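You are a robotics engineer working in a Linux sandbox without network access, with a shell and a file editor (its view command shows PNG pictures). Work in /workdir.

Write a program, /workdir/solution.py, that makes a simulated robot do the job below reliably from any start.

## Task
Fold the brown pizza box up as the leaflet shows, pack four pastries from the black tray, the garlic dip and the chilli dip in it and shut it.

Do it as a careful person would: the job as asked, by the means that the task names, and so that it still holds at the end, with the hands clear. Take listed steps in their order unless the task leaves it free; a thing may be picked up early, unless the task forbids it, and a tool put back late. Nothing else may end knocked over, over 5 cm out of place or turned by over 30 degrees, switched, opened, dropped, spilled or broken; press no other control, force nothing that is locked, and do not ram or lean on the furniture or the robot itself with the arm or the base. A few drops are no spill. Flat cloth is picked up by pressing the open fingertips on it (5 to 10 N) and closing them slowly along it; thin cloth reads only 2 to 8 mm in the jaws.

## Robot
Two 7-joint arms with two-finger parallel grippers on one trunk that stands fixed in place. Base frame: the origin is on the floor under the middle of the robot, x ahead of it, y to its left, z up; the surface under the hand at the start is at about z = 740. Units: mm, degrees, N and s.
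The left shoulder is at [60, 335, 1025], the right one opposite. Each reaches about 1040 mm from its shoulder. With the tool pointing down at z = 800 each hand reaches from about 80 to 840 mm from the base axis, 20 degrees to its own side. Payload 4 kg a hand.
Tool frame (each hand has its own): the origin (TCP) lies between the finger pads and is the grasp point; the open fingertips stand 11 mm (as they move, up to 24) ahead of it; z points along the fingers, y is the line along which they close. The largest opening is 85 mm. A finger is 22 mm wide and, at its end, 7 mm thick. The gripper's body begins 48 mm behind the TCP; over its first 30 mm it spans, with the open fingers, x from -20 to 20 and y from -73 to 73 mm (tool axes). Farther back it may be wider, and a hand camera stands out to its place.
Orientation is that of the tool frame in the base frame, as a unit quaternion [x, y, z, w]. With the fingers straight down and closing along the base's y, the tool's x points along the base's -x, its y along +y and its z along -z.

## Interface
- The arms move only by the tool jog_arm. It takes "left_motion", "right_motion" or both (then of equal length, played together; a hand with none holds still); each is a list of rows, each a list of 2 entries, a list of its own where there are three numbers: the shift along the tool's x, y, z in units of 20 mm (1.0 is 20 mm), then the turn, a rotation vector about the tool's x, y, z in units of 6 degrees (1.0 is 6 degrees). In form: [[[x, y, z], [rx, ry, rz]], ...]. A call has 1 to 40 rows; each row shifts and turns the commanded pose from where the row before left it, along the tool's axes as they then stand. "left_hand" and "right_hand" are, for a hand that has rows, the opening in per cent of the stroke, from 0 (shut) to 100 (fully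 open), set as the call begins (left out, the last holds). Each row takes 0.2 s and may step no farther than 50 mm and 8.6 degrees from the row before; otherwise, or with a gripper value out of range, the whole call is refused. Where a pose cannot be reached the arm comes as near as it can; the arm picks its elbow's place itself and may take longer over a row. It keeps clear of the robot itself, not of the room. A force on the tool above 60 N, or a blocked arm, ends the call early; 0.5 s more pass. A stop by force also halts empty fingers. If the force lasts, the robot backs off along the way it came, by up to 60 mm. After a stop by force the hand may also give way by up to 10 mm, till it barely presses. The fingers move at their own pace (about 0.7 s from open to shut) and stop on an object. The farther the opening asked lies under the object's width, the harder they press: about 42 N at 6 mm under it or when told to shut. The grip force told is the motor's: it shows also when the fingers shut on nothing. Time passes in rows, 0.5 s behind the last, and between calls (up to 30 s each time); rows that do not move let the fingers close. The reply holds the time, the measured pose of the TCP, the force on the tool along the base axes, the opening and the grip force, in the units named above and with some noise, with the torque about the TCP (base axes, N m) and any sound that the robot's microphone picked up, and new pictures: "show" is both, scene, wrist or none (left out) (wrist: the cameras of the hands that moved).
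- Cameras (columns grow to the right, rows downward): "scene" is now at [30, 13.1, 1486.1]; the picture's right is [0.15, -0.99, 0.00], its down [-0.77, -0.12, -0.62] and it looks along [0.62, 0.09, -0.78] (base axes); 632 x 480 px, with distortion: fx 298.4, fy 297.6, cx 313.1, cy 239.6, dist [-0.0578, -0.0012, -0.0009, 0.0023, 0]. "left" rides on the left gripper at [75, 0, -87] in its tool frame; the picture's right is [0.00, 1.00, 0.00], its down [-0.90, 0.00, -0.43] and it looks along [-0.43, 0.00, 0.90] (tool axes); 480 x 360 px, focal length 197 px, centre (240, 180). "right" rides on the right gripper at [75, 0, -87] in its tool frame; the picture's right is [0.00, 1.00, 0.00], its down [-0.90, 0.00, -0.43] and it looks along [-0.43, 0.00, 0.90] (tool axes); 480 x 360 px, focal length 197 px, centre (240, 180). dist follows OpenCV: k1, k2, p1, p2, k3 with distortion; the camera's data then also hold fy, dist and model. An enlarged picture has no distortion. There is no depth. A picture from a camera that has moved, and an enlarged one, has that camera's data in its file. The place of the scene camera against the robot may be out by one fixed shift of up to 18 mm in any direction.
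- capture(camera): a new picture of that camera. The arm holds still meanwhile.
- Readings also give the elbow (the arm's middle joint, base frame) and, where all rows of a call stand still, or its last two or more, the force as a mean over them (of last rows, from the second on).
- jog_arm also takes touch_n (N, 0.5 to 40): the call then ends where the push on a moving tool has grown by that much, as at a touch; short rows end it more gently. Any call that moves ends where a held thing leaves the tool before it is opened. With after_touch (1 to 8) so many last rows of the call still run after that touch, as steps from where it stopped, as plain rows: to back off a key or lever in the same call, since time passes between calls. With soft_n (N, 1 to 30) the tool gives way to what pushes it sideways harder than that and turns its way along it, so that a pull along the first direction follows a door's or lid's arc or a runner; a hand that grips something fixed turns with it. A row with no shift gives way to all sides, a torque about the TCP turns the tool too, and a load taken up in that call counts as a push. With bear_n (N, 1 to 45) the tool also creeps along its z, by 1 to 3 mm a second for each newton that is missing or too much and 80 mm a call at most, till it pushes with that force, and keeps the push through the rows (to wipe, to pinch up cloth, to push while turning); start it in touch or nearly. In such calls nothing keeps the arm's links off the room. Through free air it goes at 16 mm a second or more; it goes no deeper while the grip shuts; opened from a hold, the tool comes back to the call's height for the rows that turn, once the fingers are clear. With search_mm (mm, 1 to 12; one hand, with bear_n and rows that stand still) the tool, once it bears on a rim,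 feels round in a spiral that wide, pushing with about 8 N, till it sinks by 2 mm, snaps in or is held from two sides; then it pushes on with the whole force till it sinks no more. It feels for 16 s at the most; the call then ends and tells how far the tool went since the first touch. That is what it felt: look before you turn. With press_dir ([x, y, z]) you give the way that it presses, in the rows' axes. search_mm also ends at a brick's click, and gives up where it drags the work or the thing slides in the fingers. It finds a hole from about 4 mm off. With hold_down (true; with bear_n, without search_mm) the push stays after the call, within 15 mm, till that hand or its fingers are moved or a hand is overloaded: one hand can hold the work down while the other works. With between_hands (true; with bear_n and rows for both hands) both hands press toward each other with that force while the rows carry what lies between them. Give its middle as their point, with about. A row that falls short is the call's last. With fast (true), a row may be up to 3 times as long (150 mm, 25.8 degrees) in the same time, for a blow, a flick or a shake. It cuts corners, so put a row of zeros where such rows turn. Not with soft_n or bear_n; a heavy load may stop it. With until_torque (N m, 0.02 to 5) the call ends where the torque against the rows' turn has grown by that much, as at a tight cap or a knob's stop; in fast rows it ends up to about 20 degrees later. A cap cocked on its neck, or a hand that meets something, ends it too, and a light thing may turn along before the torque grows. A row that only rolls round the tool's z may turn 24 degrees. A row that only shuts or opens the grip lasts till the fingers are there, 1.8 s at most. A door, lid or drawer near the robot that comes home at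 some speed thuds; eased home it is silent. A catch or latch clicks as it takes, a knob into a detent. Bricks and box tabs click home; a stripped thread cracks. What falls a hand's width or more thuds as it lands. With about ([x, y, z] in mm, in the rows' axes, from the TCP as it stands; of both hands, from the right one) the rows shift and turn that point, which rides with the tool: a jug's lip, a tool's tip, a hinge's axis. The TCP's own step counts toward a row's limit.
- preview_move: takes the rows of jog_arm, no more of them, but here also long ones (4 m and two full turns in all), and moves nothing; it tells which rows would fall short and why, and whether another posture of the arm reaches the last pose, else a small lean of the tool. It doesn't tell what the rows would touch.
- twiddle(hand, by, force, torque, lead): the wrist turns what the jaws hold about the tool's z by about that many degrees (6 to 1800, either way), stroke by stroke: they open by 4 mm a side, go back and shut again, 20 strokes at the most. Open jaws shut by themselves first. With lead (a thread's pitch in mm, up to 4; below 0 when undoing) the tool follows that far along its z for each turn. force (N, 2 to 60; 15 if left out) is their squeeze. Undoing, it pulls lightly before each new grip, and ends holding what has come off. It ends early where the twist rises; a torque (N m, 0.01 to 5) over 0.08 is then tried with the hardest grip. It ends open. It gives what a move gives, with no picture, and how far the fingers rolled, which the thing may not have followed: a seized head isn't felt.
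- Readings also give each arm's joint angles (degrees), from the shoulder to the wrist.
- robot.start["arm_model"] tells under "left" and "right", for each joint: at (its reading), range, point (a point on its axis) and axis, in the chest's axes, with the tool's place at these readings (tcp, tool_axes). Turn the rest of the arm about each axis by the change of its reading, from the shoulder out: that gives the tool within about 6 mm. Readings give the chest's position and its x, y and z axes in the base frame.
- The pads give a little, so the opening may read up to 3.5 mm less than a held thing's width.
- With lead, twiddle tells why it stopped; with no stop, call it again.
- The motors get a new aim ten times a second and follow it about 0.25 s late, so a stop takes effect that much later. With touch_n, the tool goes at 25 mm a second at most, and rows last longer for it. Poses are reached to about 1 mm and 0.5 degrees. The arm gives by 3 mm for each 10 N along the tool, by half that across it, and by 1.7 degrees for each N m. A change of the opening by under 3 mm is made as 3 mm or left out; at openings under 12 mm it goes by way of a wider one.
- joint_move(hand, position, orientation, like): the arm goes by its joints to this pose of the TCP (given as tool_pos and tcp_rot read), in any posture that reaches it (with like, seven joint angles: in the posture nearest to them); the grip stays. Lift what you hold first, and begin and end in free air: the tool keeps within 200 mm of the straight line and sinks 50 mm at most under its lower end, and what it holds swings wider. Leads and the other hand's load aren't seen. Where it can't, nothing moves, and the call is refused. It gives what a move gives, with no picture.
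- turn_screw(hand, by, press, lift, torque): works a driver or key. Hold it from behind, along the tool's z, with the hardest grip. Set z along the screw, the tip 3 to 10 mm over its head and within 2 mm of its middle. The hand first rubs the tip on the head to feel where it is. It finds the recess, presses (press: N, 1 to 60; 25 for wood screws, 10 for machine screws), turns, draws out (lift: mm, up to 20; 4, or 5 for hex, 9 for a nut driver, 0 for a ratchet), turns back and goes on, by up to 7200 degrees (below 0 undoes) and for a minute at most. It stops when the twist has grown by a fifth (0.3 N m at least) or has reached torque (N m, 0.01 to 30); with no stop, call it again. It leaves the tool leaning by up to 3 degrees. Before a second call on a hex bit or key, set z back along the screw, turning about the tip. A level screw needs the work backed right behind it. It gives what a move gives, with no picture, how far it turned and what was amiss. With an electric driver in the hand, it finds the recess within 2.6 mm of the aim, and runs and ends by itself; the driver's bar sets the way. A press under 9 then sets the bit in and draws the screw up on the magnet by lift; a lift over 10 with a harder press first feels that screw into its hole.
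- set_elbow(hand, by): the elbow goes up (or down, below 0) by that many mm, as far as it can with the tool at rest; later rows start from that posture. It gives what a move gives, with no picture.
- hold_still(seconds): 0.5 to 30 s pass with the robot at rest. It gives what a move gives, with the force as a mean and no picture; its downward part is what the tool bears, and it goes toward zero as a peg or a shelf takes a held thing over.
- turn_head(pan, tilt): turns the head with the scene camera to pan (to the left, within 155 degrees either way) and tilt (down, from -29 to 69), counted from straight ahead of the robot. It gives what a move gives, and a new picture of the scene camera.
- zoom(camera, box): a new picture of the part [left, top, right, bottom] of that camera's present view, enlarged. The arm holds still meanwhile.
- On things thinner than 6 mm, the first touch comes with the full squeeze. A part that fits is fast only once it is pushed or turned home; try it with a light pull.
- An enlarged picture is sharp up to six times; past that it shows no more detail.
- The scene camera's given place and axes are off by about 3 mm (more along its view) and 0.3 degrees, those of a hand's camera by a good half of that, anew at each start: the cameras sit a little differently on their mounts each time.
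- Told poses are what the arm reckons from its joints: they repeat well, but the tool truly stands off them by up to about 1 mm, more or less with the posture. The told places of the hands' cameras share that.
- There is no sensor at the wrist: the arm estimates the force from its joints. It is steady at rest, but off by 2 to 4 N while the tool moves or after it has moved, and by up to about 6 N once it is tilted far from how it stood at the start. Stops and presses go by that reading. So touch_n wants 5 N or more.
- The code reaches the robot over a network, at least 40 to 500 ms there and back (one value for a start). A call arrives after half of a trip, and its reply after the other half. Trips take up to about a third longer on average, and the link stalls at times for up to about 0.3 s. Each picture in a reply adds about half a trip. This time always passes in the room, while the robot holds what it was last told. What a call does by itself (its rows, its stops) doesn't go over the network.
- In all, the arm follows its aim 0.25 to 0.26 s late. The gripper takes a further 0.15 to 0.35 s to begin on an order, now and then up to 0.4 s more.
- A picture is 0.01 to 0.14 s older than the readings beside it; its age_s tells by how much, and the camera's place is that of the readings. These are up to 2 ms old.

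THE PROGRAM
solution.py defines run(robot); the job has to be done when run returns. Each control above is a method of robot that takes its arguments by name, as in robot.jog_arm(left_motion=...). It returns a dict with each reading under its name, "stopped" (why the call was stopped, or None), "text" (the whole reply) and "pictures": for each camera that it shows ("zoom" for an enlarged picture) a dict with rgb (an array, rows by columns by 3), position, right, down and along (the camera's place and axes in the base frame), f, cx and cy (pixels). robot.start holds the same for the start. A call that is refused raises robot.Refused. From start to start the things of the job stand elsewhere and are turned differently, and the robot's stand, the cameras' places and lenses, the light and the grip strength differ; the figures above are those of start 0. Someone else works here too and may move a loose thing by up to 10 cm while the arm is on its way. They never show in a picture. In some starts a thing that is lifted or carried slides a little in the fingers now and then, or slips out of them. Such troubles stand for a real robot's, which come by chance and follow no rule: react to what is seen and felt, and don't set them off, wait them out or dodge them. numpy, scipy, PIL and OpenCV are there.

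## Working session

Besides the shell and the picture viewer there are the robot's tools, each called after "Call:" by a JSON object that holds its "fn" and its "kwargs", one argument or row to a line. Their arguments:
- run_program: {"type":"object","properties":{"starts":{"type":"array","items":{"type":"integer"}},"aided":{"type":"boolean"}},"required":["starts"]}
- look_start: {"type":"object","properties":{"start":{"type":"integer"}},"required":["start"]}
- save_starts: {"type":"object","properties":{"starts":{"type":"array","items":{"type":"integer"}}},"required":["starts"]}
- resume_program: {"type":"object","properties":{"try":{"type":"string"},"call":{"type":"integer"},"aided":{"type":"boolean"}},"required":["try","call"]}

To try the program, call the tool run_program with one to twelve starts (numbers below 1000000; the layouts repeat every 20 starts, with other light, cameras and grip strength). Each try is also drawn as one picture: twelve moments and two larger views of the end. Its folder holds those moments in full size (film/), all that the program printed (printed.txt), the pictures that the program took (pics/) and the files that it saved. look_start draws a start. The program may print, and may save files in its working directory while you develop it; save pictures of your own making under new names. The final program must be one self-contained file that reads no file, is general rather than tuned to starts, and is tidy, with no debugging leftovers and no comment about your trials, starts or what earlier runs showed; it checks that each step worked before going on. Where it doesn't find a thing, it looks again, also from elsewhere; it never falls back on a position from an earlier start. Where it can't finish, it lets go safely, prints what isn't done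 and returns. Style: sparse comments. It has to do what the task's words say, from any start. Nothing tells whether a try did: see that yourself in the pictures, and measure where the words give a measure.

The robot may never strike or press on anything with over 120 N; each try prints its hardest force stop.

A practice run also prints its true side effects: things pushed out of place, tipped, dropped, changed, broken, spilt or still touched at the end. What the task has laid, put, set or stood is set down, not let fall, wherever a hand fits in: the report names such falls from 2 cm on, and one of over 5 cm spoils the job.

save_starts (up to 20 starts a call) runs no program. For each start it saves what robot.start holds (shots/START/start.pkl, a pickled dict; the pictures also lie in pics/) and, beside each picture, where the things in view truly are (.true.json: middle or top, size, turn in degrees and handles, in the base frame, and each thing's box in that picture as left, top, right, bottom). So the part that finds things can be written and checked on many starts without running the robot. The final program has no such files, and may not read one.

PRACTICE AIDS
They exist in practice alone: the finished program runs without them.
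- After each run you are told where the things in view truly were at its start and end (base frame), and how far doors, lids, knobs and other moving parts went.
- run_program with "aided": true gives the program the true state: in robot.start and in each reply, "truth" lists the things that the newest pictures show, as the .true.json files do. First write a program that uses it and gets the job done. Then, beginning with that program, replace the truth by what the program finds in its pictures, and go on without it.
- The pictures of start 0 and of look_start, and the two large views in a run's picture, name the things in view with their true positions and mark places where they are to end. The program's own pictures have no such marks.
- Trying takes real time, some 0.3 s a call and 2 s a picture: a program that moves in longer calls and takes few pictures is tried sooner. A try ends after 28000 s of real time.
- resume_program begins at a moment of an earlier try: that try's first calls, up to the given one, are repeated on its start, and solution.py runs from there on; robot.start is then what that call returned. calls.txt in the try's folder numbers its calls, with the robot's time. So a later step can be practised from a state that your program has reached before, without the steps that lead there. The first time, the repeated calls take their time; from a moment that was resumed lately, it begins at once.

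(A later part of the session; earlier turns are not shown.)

```bash
cd /workdir && ls -la . src dev
```

```text
.:
total 84
drwxr-xr-x  9 agent agent  4096 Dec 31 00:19 .
drwxr-xr-x 22 root  root   4096 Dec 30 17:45 ..
drwxr-xr-x  2 agent agent  4096 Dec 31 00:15 __pycache__
-rw-r--r--  1 agent agent   208 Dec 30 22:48 callat.py
drwxr-xr-x  2 agent agent  4096 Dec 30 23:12 dev
-rwxr-xr-x  1 agent agent    94 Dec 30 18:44 mk.sh
-rw-r--r--  1 agent agent   719 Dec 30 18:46 mont.py
drwxr-xr-x  2 agent agent  4096 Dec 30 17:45 pics
drwxr-xr-x 36 agent agent  4096 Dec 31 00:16 runs
drwxr-xr-x 22 agent agent  4096 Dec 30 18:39 shots
-rw-r--r--  1 agent agent   233 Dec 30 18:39 show_true.py
-rw-r--r--  1 agent agent 23630 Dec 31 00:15 solution.py
drwxr-xr-x  2 agent agent  4096 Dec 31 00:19 src
drwxr-xr-x  3 agent agent  4096 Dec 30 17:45 start0

dev:
total 60
drwxr-xr-x 2 agent agent  4096 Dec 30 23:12 .
drwxr-xr-x 9 agent agent  4096 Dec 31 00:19 ..
-rw-r--r-- 1 agent agent  3990 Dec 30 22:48 aid.py
-rw-r--r-- 1 agent agent  1847 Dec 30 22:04 arm.py
-rw-r--r-- 1 agent agent  7136 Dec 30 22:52 core.py
-rw-r--r-- 1 agent agent  1765 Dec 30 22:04 e1.py
-rw-r--r-- 1 agent agent   938 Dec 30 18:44 kin.py
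-rw-r--r-- 1 agent agent  4537 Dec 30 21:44 lib0.py
-rw-r--r-- 1 agent agent  1131 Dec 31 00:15 m.py
-rw-r--r-- 1 agent agent  1287 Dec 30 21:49 rect.py
-rw-r--r-- 1 agent agent 11373 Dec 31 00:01 stages.py

src:
total 24
drwxr-xr-x 2 agent agent 4096 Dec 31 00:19 .
drwxr-xr-x 9 agent agent 4096 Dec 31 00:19 ..
-rw-r--r-- 1 agent agent 5647 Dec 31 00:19 a_geom.py
-rw-r--r-- 1 agent agent 6493 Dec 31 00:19 b_vision.py
```

```bash
cd /workdir && cat src/a_geom.py src/b_vision.py
```

```text
"""Folds the pizza box, packs four pastries and two dips in it and shuts it."""
import itertools

import cv2
import numpy as np
from scipy.spatial.transform import Rotation

X, Y, Z = np.eye(3)
TABLE = 740.
CARD = 2.6
HANDS = ('left', 'right')
SIDE = {'left': 1, 'right': -1}


class Trouble(Exception):
    """A step did not work."""


def V(*values):
    return np.array(values, float)


def norm(v):
    return np.linalg.norm(v, axis=-1)


def unit(v):
    return v / (norm(v)[..., None] + 1e-12)


def sin(degrees):
    return np.sin(np.radians(degrees))


def cos(degrees):
    return np.cos(np.radians(degrees))


def heading(v):
    return np.degrees(np.arctan2(v[1], v[0]))


def wrap(degrees, period=360):
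    return (degrees + period / 2) % period - period / 2


def rot(axis, degrees):
    return Rotation.from_rotvec(unit(axis) * np.radians(degrees)).as_matrix()


def span(half, step):
    return np.arange(-int(half / step), int(half / step) + 1) * step


# A tool pose is [x, y, z, azimuth of the hand's camera, lean of the wrist to +x, to +y].

def orient(azimuth, lean_x=0., lean_y=0.):
    return rot(V(-lean_y, lean_x, 0), np.hypot(lean_x, lean_y)) @ rot(Z, azimuth) @ np.diag([1., -1., -1.])


def tips(width):
    """How far the fingertips stand ahead of the TCP at this opening."""
    return np.sqrt(57.15 ** 2 - (width / 2 - 5) ** 2) - 32.6


def pose(point, azimuth, lean=(0, 0), at=(0, 0, tips(0))):
    """The pose that puts the tool's point `at` on `point`."""
    return np.r_[V(*point) - orient(azimuth, *lean) @ V(*at), azimuth, lean]


def shift(tool, offset):
    return tool + np.r_[offset, 0, 0, 0]


class Frame:
    """The box's floor: x to the far side, y to the front wall, which is on the left if front is 1."""

    def __init__(self, x, y, yaw, front):
        self.centre, self.yaw, self.front = V(x, y, TABLE), yaw, front
        self.axes = rot(Z, yaw) @ np.diag([1., front, 1.])

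    def vec(self, x, y, z=0):
        return self.axes @ V(x, y, z)

    def point(self, x, y, z=0):
        return self.centre + self.vec(x, y, z)

    def place(self, points):
        return self.centre + points @ self.axes.T

    def local(self, points):
        return (points - self.centre) @ self.axes

    def pose(self, point, azimuth, lean=(0, 0), at=(0, 0, tips(0))):
        return pose(self.point(*point), self.yaw + self.front * azimuth, self.vec(*lean)[:2],
                    (at[0], self.front * at[1], at[2]))

    def moved(self, x, y, yaw=0):
        return Frame(self.centre[0] + x, self.centre[1] + y, self.yaw + yaw, self.front)


def blank():
    """Panel -> (parent, direction away from its crease, flat outline that begins with the crease)."""
    def across(half0, y0, half1, y1):
        return [(half0, y0), (-half0, y0), (-half1, y1), (half1, y1)]
    panels = {'floor': (None, (0, 1), across(101.5, -81.5, 101.5, 81.5)),
              'front': ('floor', (0, 1), across(103, 81.5, 103, 133)),
              'rim': ('front', (0, 1), across(99, 133, 99, 140)),
              'inner': ('rim', (0, 1), across(99, 140, 95.7, 188.4)),
              'back': ('floor', (0, -1), across(103, -81.5, 103, -132.5)),
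              'lid': ('back', (0, -1), across(96.5, -132.5, 96.5, -285.5)),
              'flap': ('lid', (0, -1), across(92, -285.5, 80.5, -328.5))}
    side = V((101.5, -78.3), (101.5, 78.3), (153, 78.3), (153, -78.3))
    ear = V((105.5, 78.3), (151.3, 78.3), (151.3, 117.6), (141, 138.2), (105.5, 138.2))
    wing = V((96.5, -279), (96.5, -139), (110, -143.2), (121.7, -153), (131.6, -168), (140.7, -185), (140.7, -262.4))
    for where, sx in (('far', 1), ('near', -1)):
        panels[f'{where} side'] = ('floor', (sx, 0), side * (sx, 1))
        panels[f'{where} wing'] = ('lid', (sx, 0), wing * (sx, 1))
        for end, sy in (('front', 1), ('back', -1)):
            panels[f'{where} {end} ear'] = (f'{where} side', (0, sy), ear * (sx, sy))
    return {name: (parent, V(*out, 0), np.c_[V(*outline), np.full(len(outline), CARD / 2)])
            for name, (parent, out, outline) in panels.items()}


PANELS = blank()


def folded(angles):
    """Panel -> (rotation, offset) that take it from the flat blank to these crease angles."""
    placed = {}
    for name, (parent, out, outline) in PANELS.items():
        R, t = placed[parent] if parent else (np.eye(3), np.zeros(3))
        turn = rot(np.cross(out, Z), angles.get(name, 0))
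        placed[name] = R @ turn, t + R @ (outline[0] - turn @ outline[0])
    return placed


def dotted(a, b, step=10):
    count = max(1, round(norm(b - a) / step))
    return a + (b - a) * ((np.arange(count) + .5) / count)[:, None]


def outward(outline):
    """The outward normals of a flat convex outline's edges."""
    normals = unit(np.cross(np.roll(outline, -1, 0) - outline, Z))
    return normals * np.sign(((outline - outline.mean(0)) * normals).sum(1))[:, None]


def cut_edges(name):
    """Points on a panel's cut edges and the outward normals there."""
    outline = PANELS[name][2]
    creases = [(out, own[0]) for child, (parent, out, own) in PANELS.items() if parent and name in (child, parent)]
    edges = [(a, b, n) for a, b, n in zip(outline, np.roll(outline, -1, 0), outward(outline))
             if all(abs((a - at) @ out) + abs((b - at) @ out) > 1 for out, at in creases)]
    if name == 'floor':
        edges = [(V(37.5 * sx, y, CARD / 2), V(74.6 * sx, y, CARD / 2), n)
                 for sx in (1, -1) for y, n in ((73.6, Y), (77.6, -Y))]
    rows = V(*[(p, n) for a, b, n in edges for p in dotted(a, b)]).reshape(-1, 2, 3)
    return rows[:, 0], rows[:, 1]


EDGES = {name: cut_edges(name) for name in PANELS}


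class View:
    """A picture without distortion, and maps of its sharp edges in twelve directions."""

    def __init__(self, picture, fix=None):
        self.rgb, self.f, self.middle = picture['rgb'], picture['f'], V(picture['cx'], picture['cy'])
        self.eye, self.axes = V(*picture['position']), V(picture['right'], picture['down'], picture['along'])
        if fix is not None:
            self.eye, self.axes = fix[0] @ self.eye + fix[1], self.axes @ fix[0].T
        self.maps = {}

    def project(self, points):
        seen = (points - self.eye) @ self.axes.T
        return self.middle + self.f * seen[..., :2] / seen[..., 2:]

    def plan(self, xs, ys, z=TABLE):
        """The picture laid on a level plane (rows along x, columns along y), and where it is valid."""
        grid = np.stack(np.broadcast_arrays(xs[:, None], ys, z), -1)
        uv = self.project(grid).astype(np.float32)
        valid = ((uv >= 0) & (uv <= V(*self.rgb.shape[1::-1]) - 1)).all(-1)
        return cv2.remap(self.rgb, uv[..., 0], uv[..., 1], cv2.INTER_LINEAR).astype(np.float32), valid

    def edges(self, slack):
        if 0 not in self.maps:
            light, maps = np.log(self.rgb.astype(np.float32) + 25), []
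            v, u = np.mgrid[-7:8, -7:8]
            for angle in range(0, 180, 15):
                along, across = u * cos(angle) + v * sin(angle), v * cos(angle) - u * sin(angle)
                kernel = across * np.exp(-(across / .8) ** 2 / 2 - (along / 3) ** 2 / 2)
                slope = cv2.filter2D(light, -1, (kernel / (kernel * across).sum()).astype(np.float32))
                slope = np.sqrt(cv2.transform(slope * slope, np.ones((1, 3))))
                usual = cv2.GaussianBlur(slope, (0, 0), 3.5)
                maps.append((slope - usual) / (usual + .008))
            self.maps[0] = np.pad(maps, ((0, 0), (1, 1), (1, 1)))
        if slack not in self.maps:
            wide = [cv2.dilate(m, np.ones((2 * slack + 1,) * 2)) for m in self.maps[0]]
            self.maps[slack] = np.array([m - cv2.GaussianBlur(m, (0, 0), 3 + 3 * slack) for m in wide])
        return self.maps[slack]

    def response(self, points, tangents, offsets=np.zeros((1, 3)), slack=0):
        """How strongly an edge shows at each point, for each offset of the points."""
        maps = self.edges(slack)
        run = self.project(points + tangents) - self.project(points)
        way = np.round(heading(run.T) / 15).astype(int) % 12
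        uv = np.clip(self.project(points + offsets[:, None]) + 1, 0, V(*maps.shape[:0:-1]) - 1.001)
        if slack:
            u, v = np.moveaxis((uv + .5).astype(int), -1, 0)
            return maps[way, v, u]
        (u, v), (a, b) = np.moveaxis(uv.astype(int), -1, 0), np.moveaxis(uv % 1, -1, 0)
        return ((maps[way, v, u] * (1 - a) + maps[way, v, u + 1] * a) * (1 - b)
                + (maps[way, v + 1, u] * (1 - a) + maps[way, v + 1, u + 1] * a) * b)


def lines(angles, eye, names):
    """Points and tangents, in the box's frame, of the edges of these panels that the eye can see."""
    placed, points, tangents = folded(angles), [], []
    for name in names:
        R, t = placed[name]
        parent, _, outline = PANELS[name]
        at, out, up = EDGES[name][0] @ R.T + t, EDGES[name][1] @ R.T, R[:, 2]
        sight = eye - R @ outline[0] - t
        skin = np.sign(sight @ up) * up * CARD / 2
        cut_shows = (unit(eye - at) * out).sum(1) > .15
        points += [at + skin, at[cut_shows] - skin]
        tangents += [np.cross(out, up), np.cross(out, up)[cut_shows]]
        if abs(angles.get(name, 0)) > 35:
            at, below = dotted(*outline[:2]) @ R.T + t, placed[parent][0][:, 2]
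            inside = min(sight @ up, sight @ below) > 0
            points.append(at + unit(up + below) * CARD / 2 * (1.4 if inside else -1))
            tangents.append(np.tile(unit(at[1] - at[0]), (len(at), 1)))
    points, tangents = np.vstack(points), np.vstack(tangents)
    rays, visible = unit(eye - points), np.ones(len(points), bool)
    for name, (R, t) in placed.items():
        outline, p, ray = PANELS[name][2], (points - t) @ R, rays @ R
        way = (CARD / 2 - p[:, 2]) / (ray[:, 2] + 1e-9)
        inside = (((p + way[:, None] * ray)[:, None] - outline) * outward(outline)).sum(2).max(1) < 0
        visible &= ~(inside & (way > 0) & (abs(p[:, 2] - CARD / 2) > 1.2 * CARD / 2))
    return points[visible], tangents[visible]


def search(view, box, angles, names, reach, turns, step):
    """The frame, on a grid round this one, that fits the picture best."""
    points, tangents = lines(angles, box.local(view.eye), names)
    offsets = V(*itertools.product(span(reach, step), span(reach, step), [0]))
    slack = int(np.ceil(.5 * step * view.f / norm(view.eye - box.centre)))
    best = (-np.inf, box)
    for turn in turns:
        turned = box.moved(0, 0, turn)
        scores = view.response(turned.place(points), tangents @ turned.axes.T, offsets, slack).mean(1)
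        if scores.max() > best[0]:
            best = scores.max(), turned.moved(*offsets[scores.argmax(), :2])
    return best[1]


def refine(view, box, angles, names, depth=False):
    """The nearest best frame and its score; with depth it may also leave the table along the line of sight."""
    points, tangents = lines(angles, box.local(view.eye), names)
    sight, lift = unit(view.eye - box.centre), np.zeros(3)
    for step in (1.5, 1.5, 1, 1, .5, .5, .25, .25):
        offsets = V(*[V(x, y, 0) + 4 * z * sight
                      for x, y, z in itertools.product((0, -1, 1), (0, -1, 1), (0, -1, 1) if depth else [0])]) * step
        turned = [box.moved(0, 0, turn * step * .3) for turn in (0, -1, 1)]
        scores = V(*[view.response(f.place(points), tangents @ f.axes.T, offsets + lift).mean(1) for f in turned])
        i, j = np.unravel_index(scores.argmax(), scores.shape)
        box, lift = turned[i].moved(*offsets[j, :2]), lift + offsets[j, 2] * Z
    return box, scores.max(), lift[2]


def family(name):
    return [name] + [n for child, panel in PANELS.items() if panel[0] == name for n in family(child)]


def scan(view, box, angles, name, values, names):
    """The angle of one crease that fits the picture best, and its score."""
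    scores = []
    for value in values:
        points, tangents = lines({**angles, name: value}, box.local(view.eye), names)
        scores.append(view.response(box.place(points), tangents @ box.axes.T).sum() / (len(points) + 8))
    return values[np.argmax(scores)], max(scores)
```

```bash
cd /workdir && cat dev/core.py dev/aid.py
```

```text
import numpy as np, json, cv2
from scipy.spatial.transform import Rotation as Rot
np.set_printoptions(precision=1, suppress=True, linewidth=200)
X, Y, Z = np.eye(3)
TABLE = 740.
HANDS = ('left', 'right')
SIGN = {'left': 1, 'right': -1}
def V(*a): return np.array(a, float)
def unit(v): return np.asarray(v, float) / np.linalg.norm(v)
def sin(a): return np.sin(np.radians(a))
def cos(a): return np.cos(np.radians(a))
def wrap(a): return (a + 180) % 360 - 180
def rot(axis, deg): return Rot.from_rotvec(unit(axis) * np.radians(deg)).as_matrix()
def orient(az, lx=0., ly=0.):
    lean = np.hypot(lx, ly)
    R = rot(Z, az) @ np.diag([1., -1., -1.])
    return rot(V(-ly, lx, 0), lean) @ R if lean > 1e-6 else R
def ahead(width): return np.sqrt(57.15 ** 2 - (width / 2 - 5) ** 2) - 32.6
def pose(point, az, lx=0., ly=0., at=(0, 0, 24.2)):
    return np.r_[V(*point) - orient(az, lx, ly) @ V(*at), az, lx, ly]
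def shift(P, d): return P + np.r_[d, 0, 0, 0]
def stretch(h, P): return np.linalg.norm(P[:3] - 309.5 * orient(*P[3:])[:, 2] - V(60, 335 * SIGN[h], 1025))
def within(h, make):
    return next((k for k in range(0, 40, 2) if stretch(h, make(k)) < 705), 40)
class Trouble(Exception): pass

class Chain:
    def __init__(s, m, chest):
        s.axis = np.array(m['axis']); s.axis /= np.linalg.norm(s.axis, axis=1)[:, None]
        s.point = np.array(m['point']) + chest; s.at = np.array(m['at']); s.range = np.array(m['range'])
        s.tcp = np.array(m['tcp']) + chest; s.tool = Rot.from_matrix(np.array(m['tool_axes']).T).as_matrix()
    def fk(s, q):
        Q = Rot.from_rotvec(s.axis * np.radians(np.asarray(q) - s.at)[:, None]).as_matrix()
        R, t, pts, ax = np.eye(3), np.zeros(3), [], []
        for a, p, Qi in zip(s.axis, s.point, Q):
            pts.append(R @ p + t); ax.append(R @ a)
            t = t + R @ (p - Qi @ p); R = R @ Qi
        p = R @ s.tcp + t; pts, ax = np.array(pts), np.array(ax)
        return p, R @ s.tool, pts, np.vstack([np.cross(ax, p - pts).T, ax.T])
    def ik(s, P, q):
        q = np.array(q, float); w = V(1, 1, 1, 300, 300, 300); R = orient(*P[3:])
        for i in range(80):
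            p1, R1, _, J = s.fk(q); J = J * w[:, None]
            e = np.r_[P[:3] - p1, Rot.from_matrix(R @ R1.T).as_rotvec()] * w
            dq = np.degrees(J.T @ np.linalg.solve(J @ J.T + 25 * np.eye(6), e))
            q = np.clip(q + dq * min(1, 15 / (abs(dq).max() + 1e-9)), s.range[:, 0], s.range[:, 1])
            if abs(dq).max() < .05: break
        return q

class Bot:
    def __init__(s, robot):
        s.r = robot; s.last = dict(robot.start)
        if 'left_tool_pos' not in s.last: s.last.update(robot.hold_still(seconds=0.5))
        s.chain = {h: Chain(MODEL[h], V(0, 0, 1024.9)) for h in HANDS}
        s.cmd = {}
        for h in HANDS: s.sync(h)
    def measured(s, h):
        R = Rot.from_quat(s.last[h + '_tcp_rot']).as_matrix(); up = -R[:, 2]
        lean = np.degrees(np.arccos(np.clip(up[2], -1, 1))); l = up[:2] / (np.hypot(*up[:2]) + 1e-12) * lean
        x = orient(0, *l).T @ R[:, 0]; az = -np.degrees(np.arctan2(x[1], x[0]))
        mid = s.cmd[h][3] if h in s.cmd else -35 * SIGN[h]
        return np.r_[s.last[h + '_tool_pos'], mid + wrap(az - mid), l]
    def sync(s, h): s.cmd[h] = s.measured(h)
    def force(s, h): return V(*s.last[h + '_force'])
    def width(s, h): return s.last[h + '_grip_width']
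    def joints(s, h): return s.last[h + '_joint angles']
    def lag(s, h): return (s.measured(h) - s.cmd[h])[:3]
    def give(s, h, P, f):
        _, R, _, J = s.chain[h].fk(s.chain[h].ik(P, s.joints(h)))
        C = J[:3] @ np.diag(V(.82, 1.13, 1.25, .6, 2.1, 2.6, 0) * 1e-6) @ J[:3].T + R @ np.diag([.1, .1, .29]) @ R.T
        return C @ V(*f)
    def press(s, h, P, f): return shift(P, s.give(h, P, f))
    def swing(s, h, P):
        sg = SIGN[h]; R = orient(*P[3:]); w = P[:3] - 310 * R[:, 2]
        d = np.degrees(np.arctan2(w[1] - 335 * sg, w[0] - 60))
        like = s.chain[h].ik(P, V(-d * sg, 30, 0, 85, 0, 65, np.clip((d - P[3]) * sg, -170, 170)))
        s.last.update(s.r.joint_move(hand=h, position=P[:3].tolist(), orientation=Rot.from_matrix(R).as_quat().tolist(), like=like.tolist()))
        s.cmd[h] = P.copy()
    def go(s, ways, step=40, turn=7, grip={}, holding=False, **kw):
        n = max(len(w) for w in ways.values())
        ways = {h: [s.cmd[h]] + list(w) + [w[-1]] * (n - len(w)) for h, w in ways.items()}
        path = {h: [] for h in ways}
        for i in range(n):
            k = max(max(np.linalg.norm((w[i + 1] - w[i])[:3]) / step, (abs(w[i + 1][3] - w[i][3]) + np.linalg.norm((w[i + 1] - w[i])[4:])) / turn) for w in ways.values())
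            k = max(1, int(np.ceil(k - 1e-6)))
            for h, w in ways.items(): path[h] += [w[i] + (w[i + 1] - w[i]) * (j + 1) / k for j in range(k)]
        wd = {k: grip[k] if grip.get(k) is not None else s.width(k) for k in HANDS}
        gap = min(clearance(s, *[path[k][i] if k in path else s.cmd[k] for k in HANDS], wd['left'], wd['right']) for i in range(len(path[h])))
        if gap < 8: print(f'   !! hands clear by {gap:.0f}')
        for i in range(0, len(path[h]), 40):
            args = dict(kw)
            for h in path:
                rows = []
                for P in path[h][i:i + 40]:
                    R = orient(*s.cmd[h][3:])
                    rows.append([(R.T @ (P - s.cmd[h])[:3] / 20).tolist(), (Rot.from_matrix(R.T @ orient(*P[3:])).as_rotvec(degrees=True) / 6).tolist()])
                    s.cmd[h] = P
                args[h + '_motion'] = rows
                if grip.get(h) is not None: args[h + '_hand'] = float(np.clip(grip[h] / .85, 0, 100))
            r = s.r.jog_arm(**args); s.last.update(r)
            if s.extra(): print('   >>', s.extra())
            if r['stopped'] or 'out of reach' in r['text']:
                for h in path: s.sync(h)
                if 'left the tool' in (r['stopped'] or '') and not holding: return s.go({h: w[-1:] for h, w in ways.items()}, step, turn, **kw)
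                raise Trouble(r['stopped'] or 'out of reach')
    def move(s, h, *way, grip=None, **kw): s.go({h: way}, grip={h: grip}, **kw)
    def grip(s, h, width, rows=4): s.move(h, *[s.cmd[h]] * rows, grip=width)
    def wait(s, t): s.last.update(s.r.hold_still(seconds=t))
    def rise(s, h, dz, **kw): s.move(h, shift(s.cmd[h], Z * dz), **kw)
    def extra(s):
        keys = ('t:', 'left_', 'right_', 'chest', 'head', 'left joints allow', 'right joints allow')
        return ' | '.join(l for l in s.last['text'].split('\n') if l.strip() and not l.startswith(keys))[:260]
    def st(s, h, tag=''):
        print(f"{tag} t={s.last['t']:.0f} {h[0]} lag={s.lag(h)} F={s.force(h)} w={s.width(h)}")

class Frame:
    def __init__(s, x, y, yaw, m): s.c = V(x, y, TABLE); s.yaw = yaw; s.m = m
    def vec(s, x, y, z=0): return rot(Z, s.yaw) @ V(x, s.m * y, z)
    def pt(s, x, y, z=0): return s.c + s.vec(x, y, z)
    def pose(s, p, az, lx=0., ly=0., at=(0, 0, 24.2)):
        return pose(s.pt(*p), s.yaw + s.m * az, *s.vec(lx, ly)[:2], at=(at[0], s.m * at[1], at[2]))
    def __repr__(s): return f'Frame({s.c[0]:.1f},{s.c[1]:.1f},{s.yaw:.1f},{s.m})'
MODEL = {'left': {'at': [-12.11, 27.07, -39.75, 87.85, 17.87, 71.52, 149.78], 'range': [[-175.0, 175.0], [-126.0, 126.0], [-175.0, 175.0], [2.0, 145.0], [-175.0, 175.0], [-117.0, 117.0], [-175.0, 175.0]], 'point': [[60.0, 330.0, -128.4], [58.9, 335.3, 0.0], [151.1, 361.6, 187.3], [242.2, 376.1, 376.5], [410.5, 271.0, 312.5], [497.3, 220.2, 279.0], [497.3, 220.0, 111.5]], 'axis': [[0.0, 0.0, -1.0], [-0.2098, 0.9778, 0.0], [0.4449, 0.0955, 0.8905], [0.3955, 0.8711, -0.291], [0.8196, -0.4777, -0.3162], [0.5036, 0.8639, 0.0001], [0.0007, -0.0003, -1.0]], 'slides': [False, False, False, False, False, False, False], 'tcp': [497.4, 220.0, -30.5],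 'tool_axes': [[-1.0, 0.0004, -0.0007], [0.0004, 1.0, -0.0003], [0.0007, -0.0003, -1.0]]}, 'right': {'at': [-15.99, 15.99, -48.77, 89.4, 12.09, 80.08, 146.21], 'range': [[-175.0, 175.0], [-126.0, 126.0], [-175.0, 175.0], [2.0, 145.0], [-175.0, 175.0], [-117.0, 117.0], [-175.0, 175.0]], 'point': [[60.0, -330.0, -128.4], [58.5, -335.2, 0.0], [112.5, -357.3, 202.2], [164.9, -367.9, 405.8], [332.3, -248.5, 371.4], [419.0, -190.3, 353.2], [418.9, -190.0, 185.8]], 'axis': [[0.0, 0.0, 1.0], [0.2754, 0.9613, 0.0], [-0.2648, 0.0759, -0.9613], [-0.5135, 0.8327, 0.2071], [-0.819, -0.5476, 0.1715], [-0.5557, 0.8314, 0.0008], [-0.0003, -0.0012, 1.0]], 'slides': [False, False, False, False, False, False, False], 'tcp': [419.0, -189.8, 43.7], 'tool_axes': [[-1.0, 0.0006, -0.0003], [0.0006, 1.0, 0.0012], [0.0003, 0.0012, -1.0]]}}
SHORT = {'right side':'Rs','left side':'Ls','right front ear':'Rfe','left front ear':'Lfe','right back ear':'Rbe','left back ear':'Lbe','front wall':'fw','wall top':'wt','inner wall':'iw','back wall':'bw','lid':'lid','lid flap':'flap','right lid wing':'Rw','left lid wing':'Lw'}
CAM = []
def zoom_at(robot, c, half=260):
    if not CAM: CAM.append(robot.capture(camera='scene')['pictures']['scene'])
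    cam = CAM[0]; d = V(*c) - cam['position']; z = d @ cam['along']
    u = cam['cx'] + cam['f'] * (d @ cam['right']) / z; v = cam['cy'] + cam['f'] * (d @ cam['down']) / z; k = cam['f'] * half / z
    return robot.zoom(camera='scene', box=[int(max(0, u - k)), int(max(0, v - k * .75)), int(min(631, u + k)), int(min(479, v + k * .75))])
def truth(r, tag=''):
    T = {t['name'].replace('brown pizza box', '').strip(): t for t in r.get('truth') or []}
    b = T.get('')
    print('   T', tag, (b['centre'], b['yaw'], b['tilt']) if b else None, ' '.join(f"{v}={T[k]['now']:.0f}" for k, v in SHORT.items() if k in T))
    return T
def true_frame(robot, c, tag='', half=230):
    T = truth(zoom_at(robot, c, half), tag); b = T['']
    m = 1 if abs(b['yaw']) > 90 else -1
    return Frame(b['centre'][0], b['centre'][1], wrap(b['yaw'] + 180 * (m > 0)), m), T
def run(robot):
    ROBOT.append(robot)
    try: main(robot)
    except (Trouble, robot.Refused) as e:
        import traceback
        print('ABORT', repr(e)[:300], [(f.name, f.line[:70]) for f in traceback.extract_tb(e.__traceback__) if f.name not in ('go', 'move', 'run')][-2:])
        truth(zoom_at(robot, V(500, 0, 760), 330))

def hand_points(P, w):
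    R = orient(*P[3:]); a = ahead(w); S = []
    for g in (-1, 1):
        S += [(0, g * (w / 2 + 4), a - d, 10) for d in (8, 22, 36)] + [(0, g * (w / 4 + 18), -28, 16), (0, g * (46 + w / 8), -62, 19), (0, g * 25, -62, 20)]
    S += [(0, 0, -z, 42) for z in (100, 130)] + [(0, 0, -z, 47) for z in (165, 200, 240, 280, 310)] + [(75, 0, -90, 18), (55, -25, -165, 26), (55, 25, -165, 26)]
    S = np.array(S, float)
    return P[:3] + S[:, :3] @ R.T, S[:, 3]
def clearance(b, Pl, Pr, wl, wr):
    (p, r), (q, t) = hand_points(Pl, wl), hand_points(Pr, wr)
    return (np.linalg.norm(p[:, None] - q, axis=2) - r[:, None] - t).min()
ROBOT = []
def LOG(tag, c=(520, -60, 760), half=280):
    r = zoom_at(ROBOT[0], V(*c), half); T = truth(r, tag)
    if '' not in T: return None
    t = T['']; m = 1 if abs(t['yaw']) > 90 else -1
    return Frame(t['centre'][0], t['centre'][1], wrap(t['yaw'] + 180 * (m > 0)), m)
```

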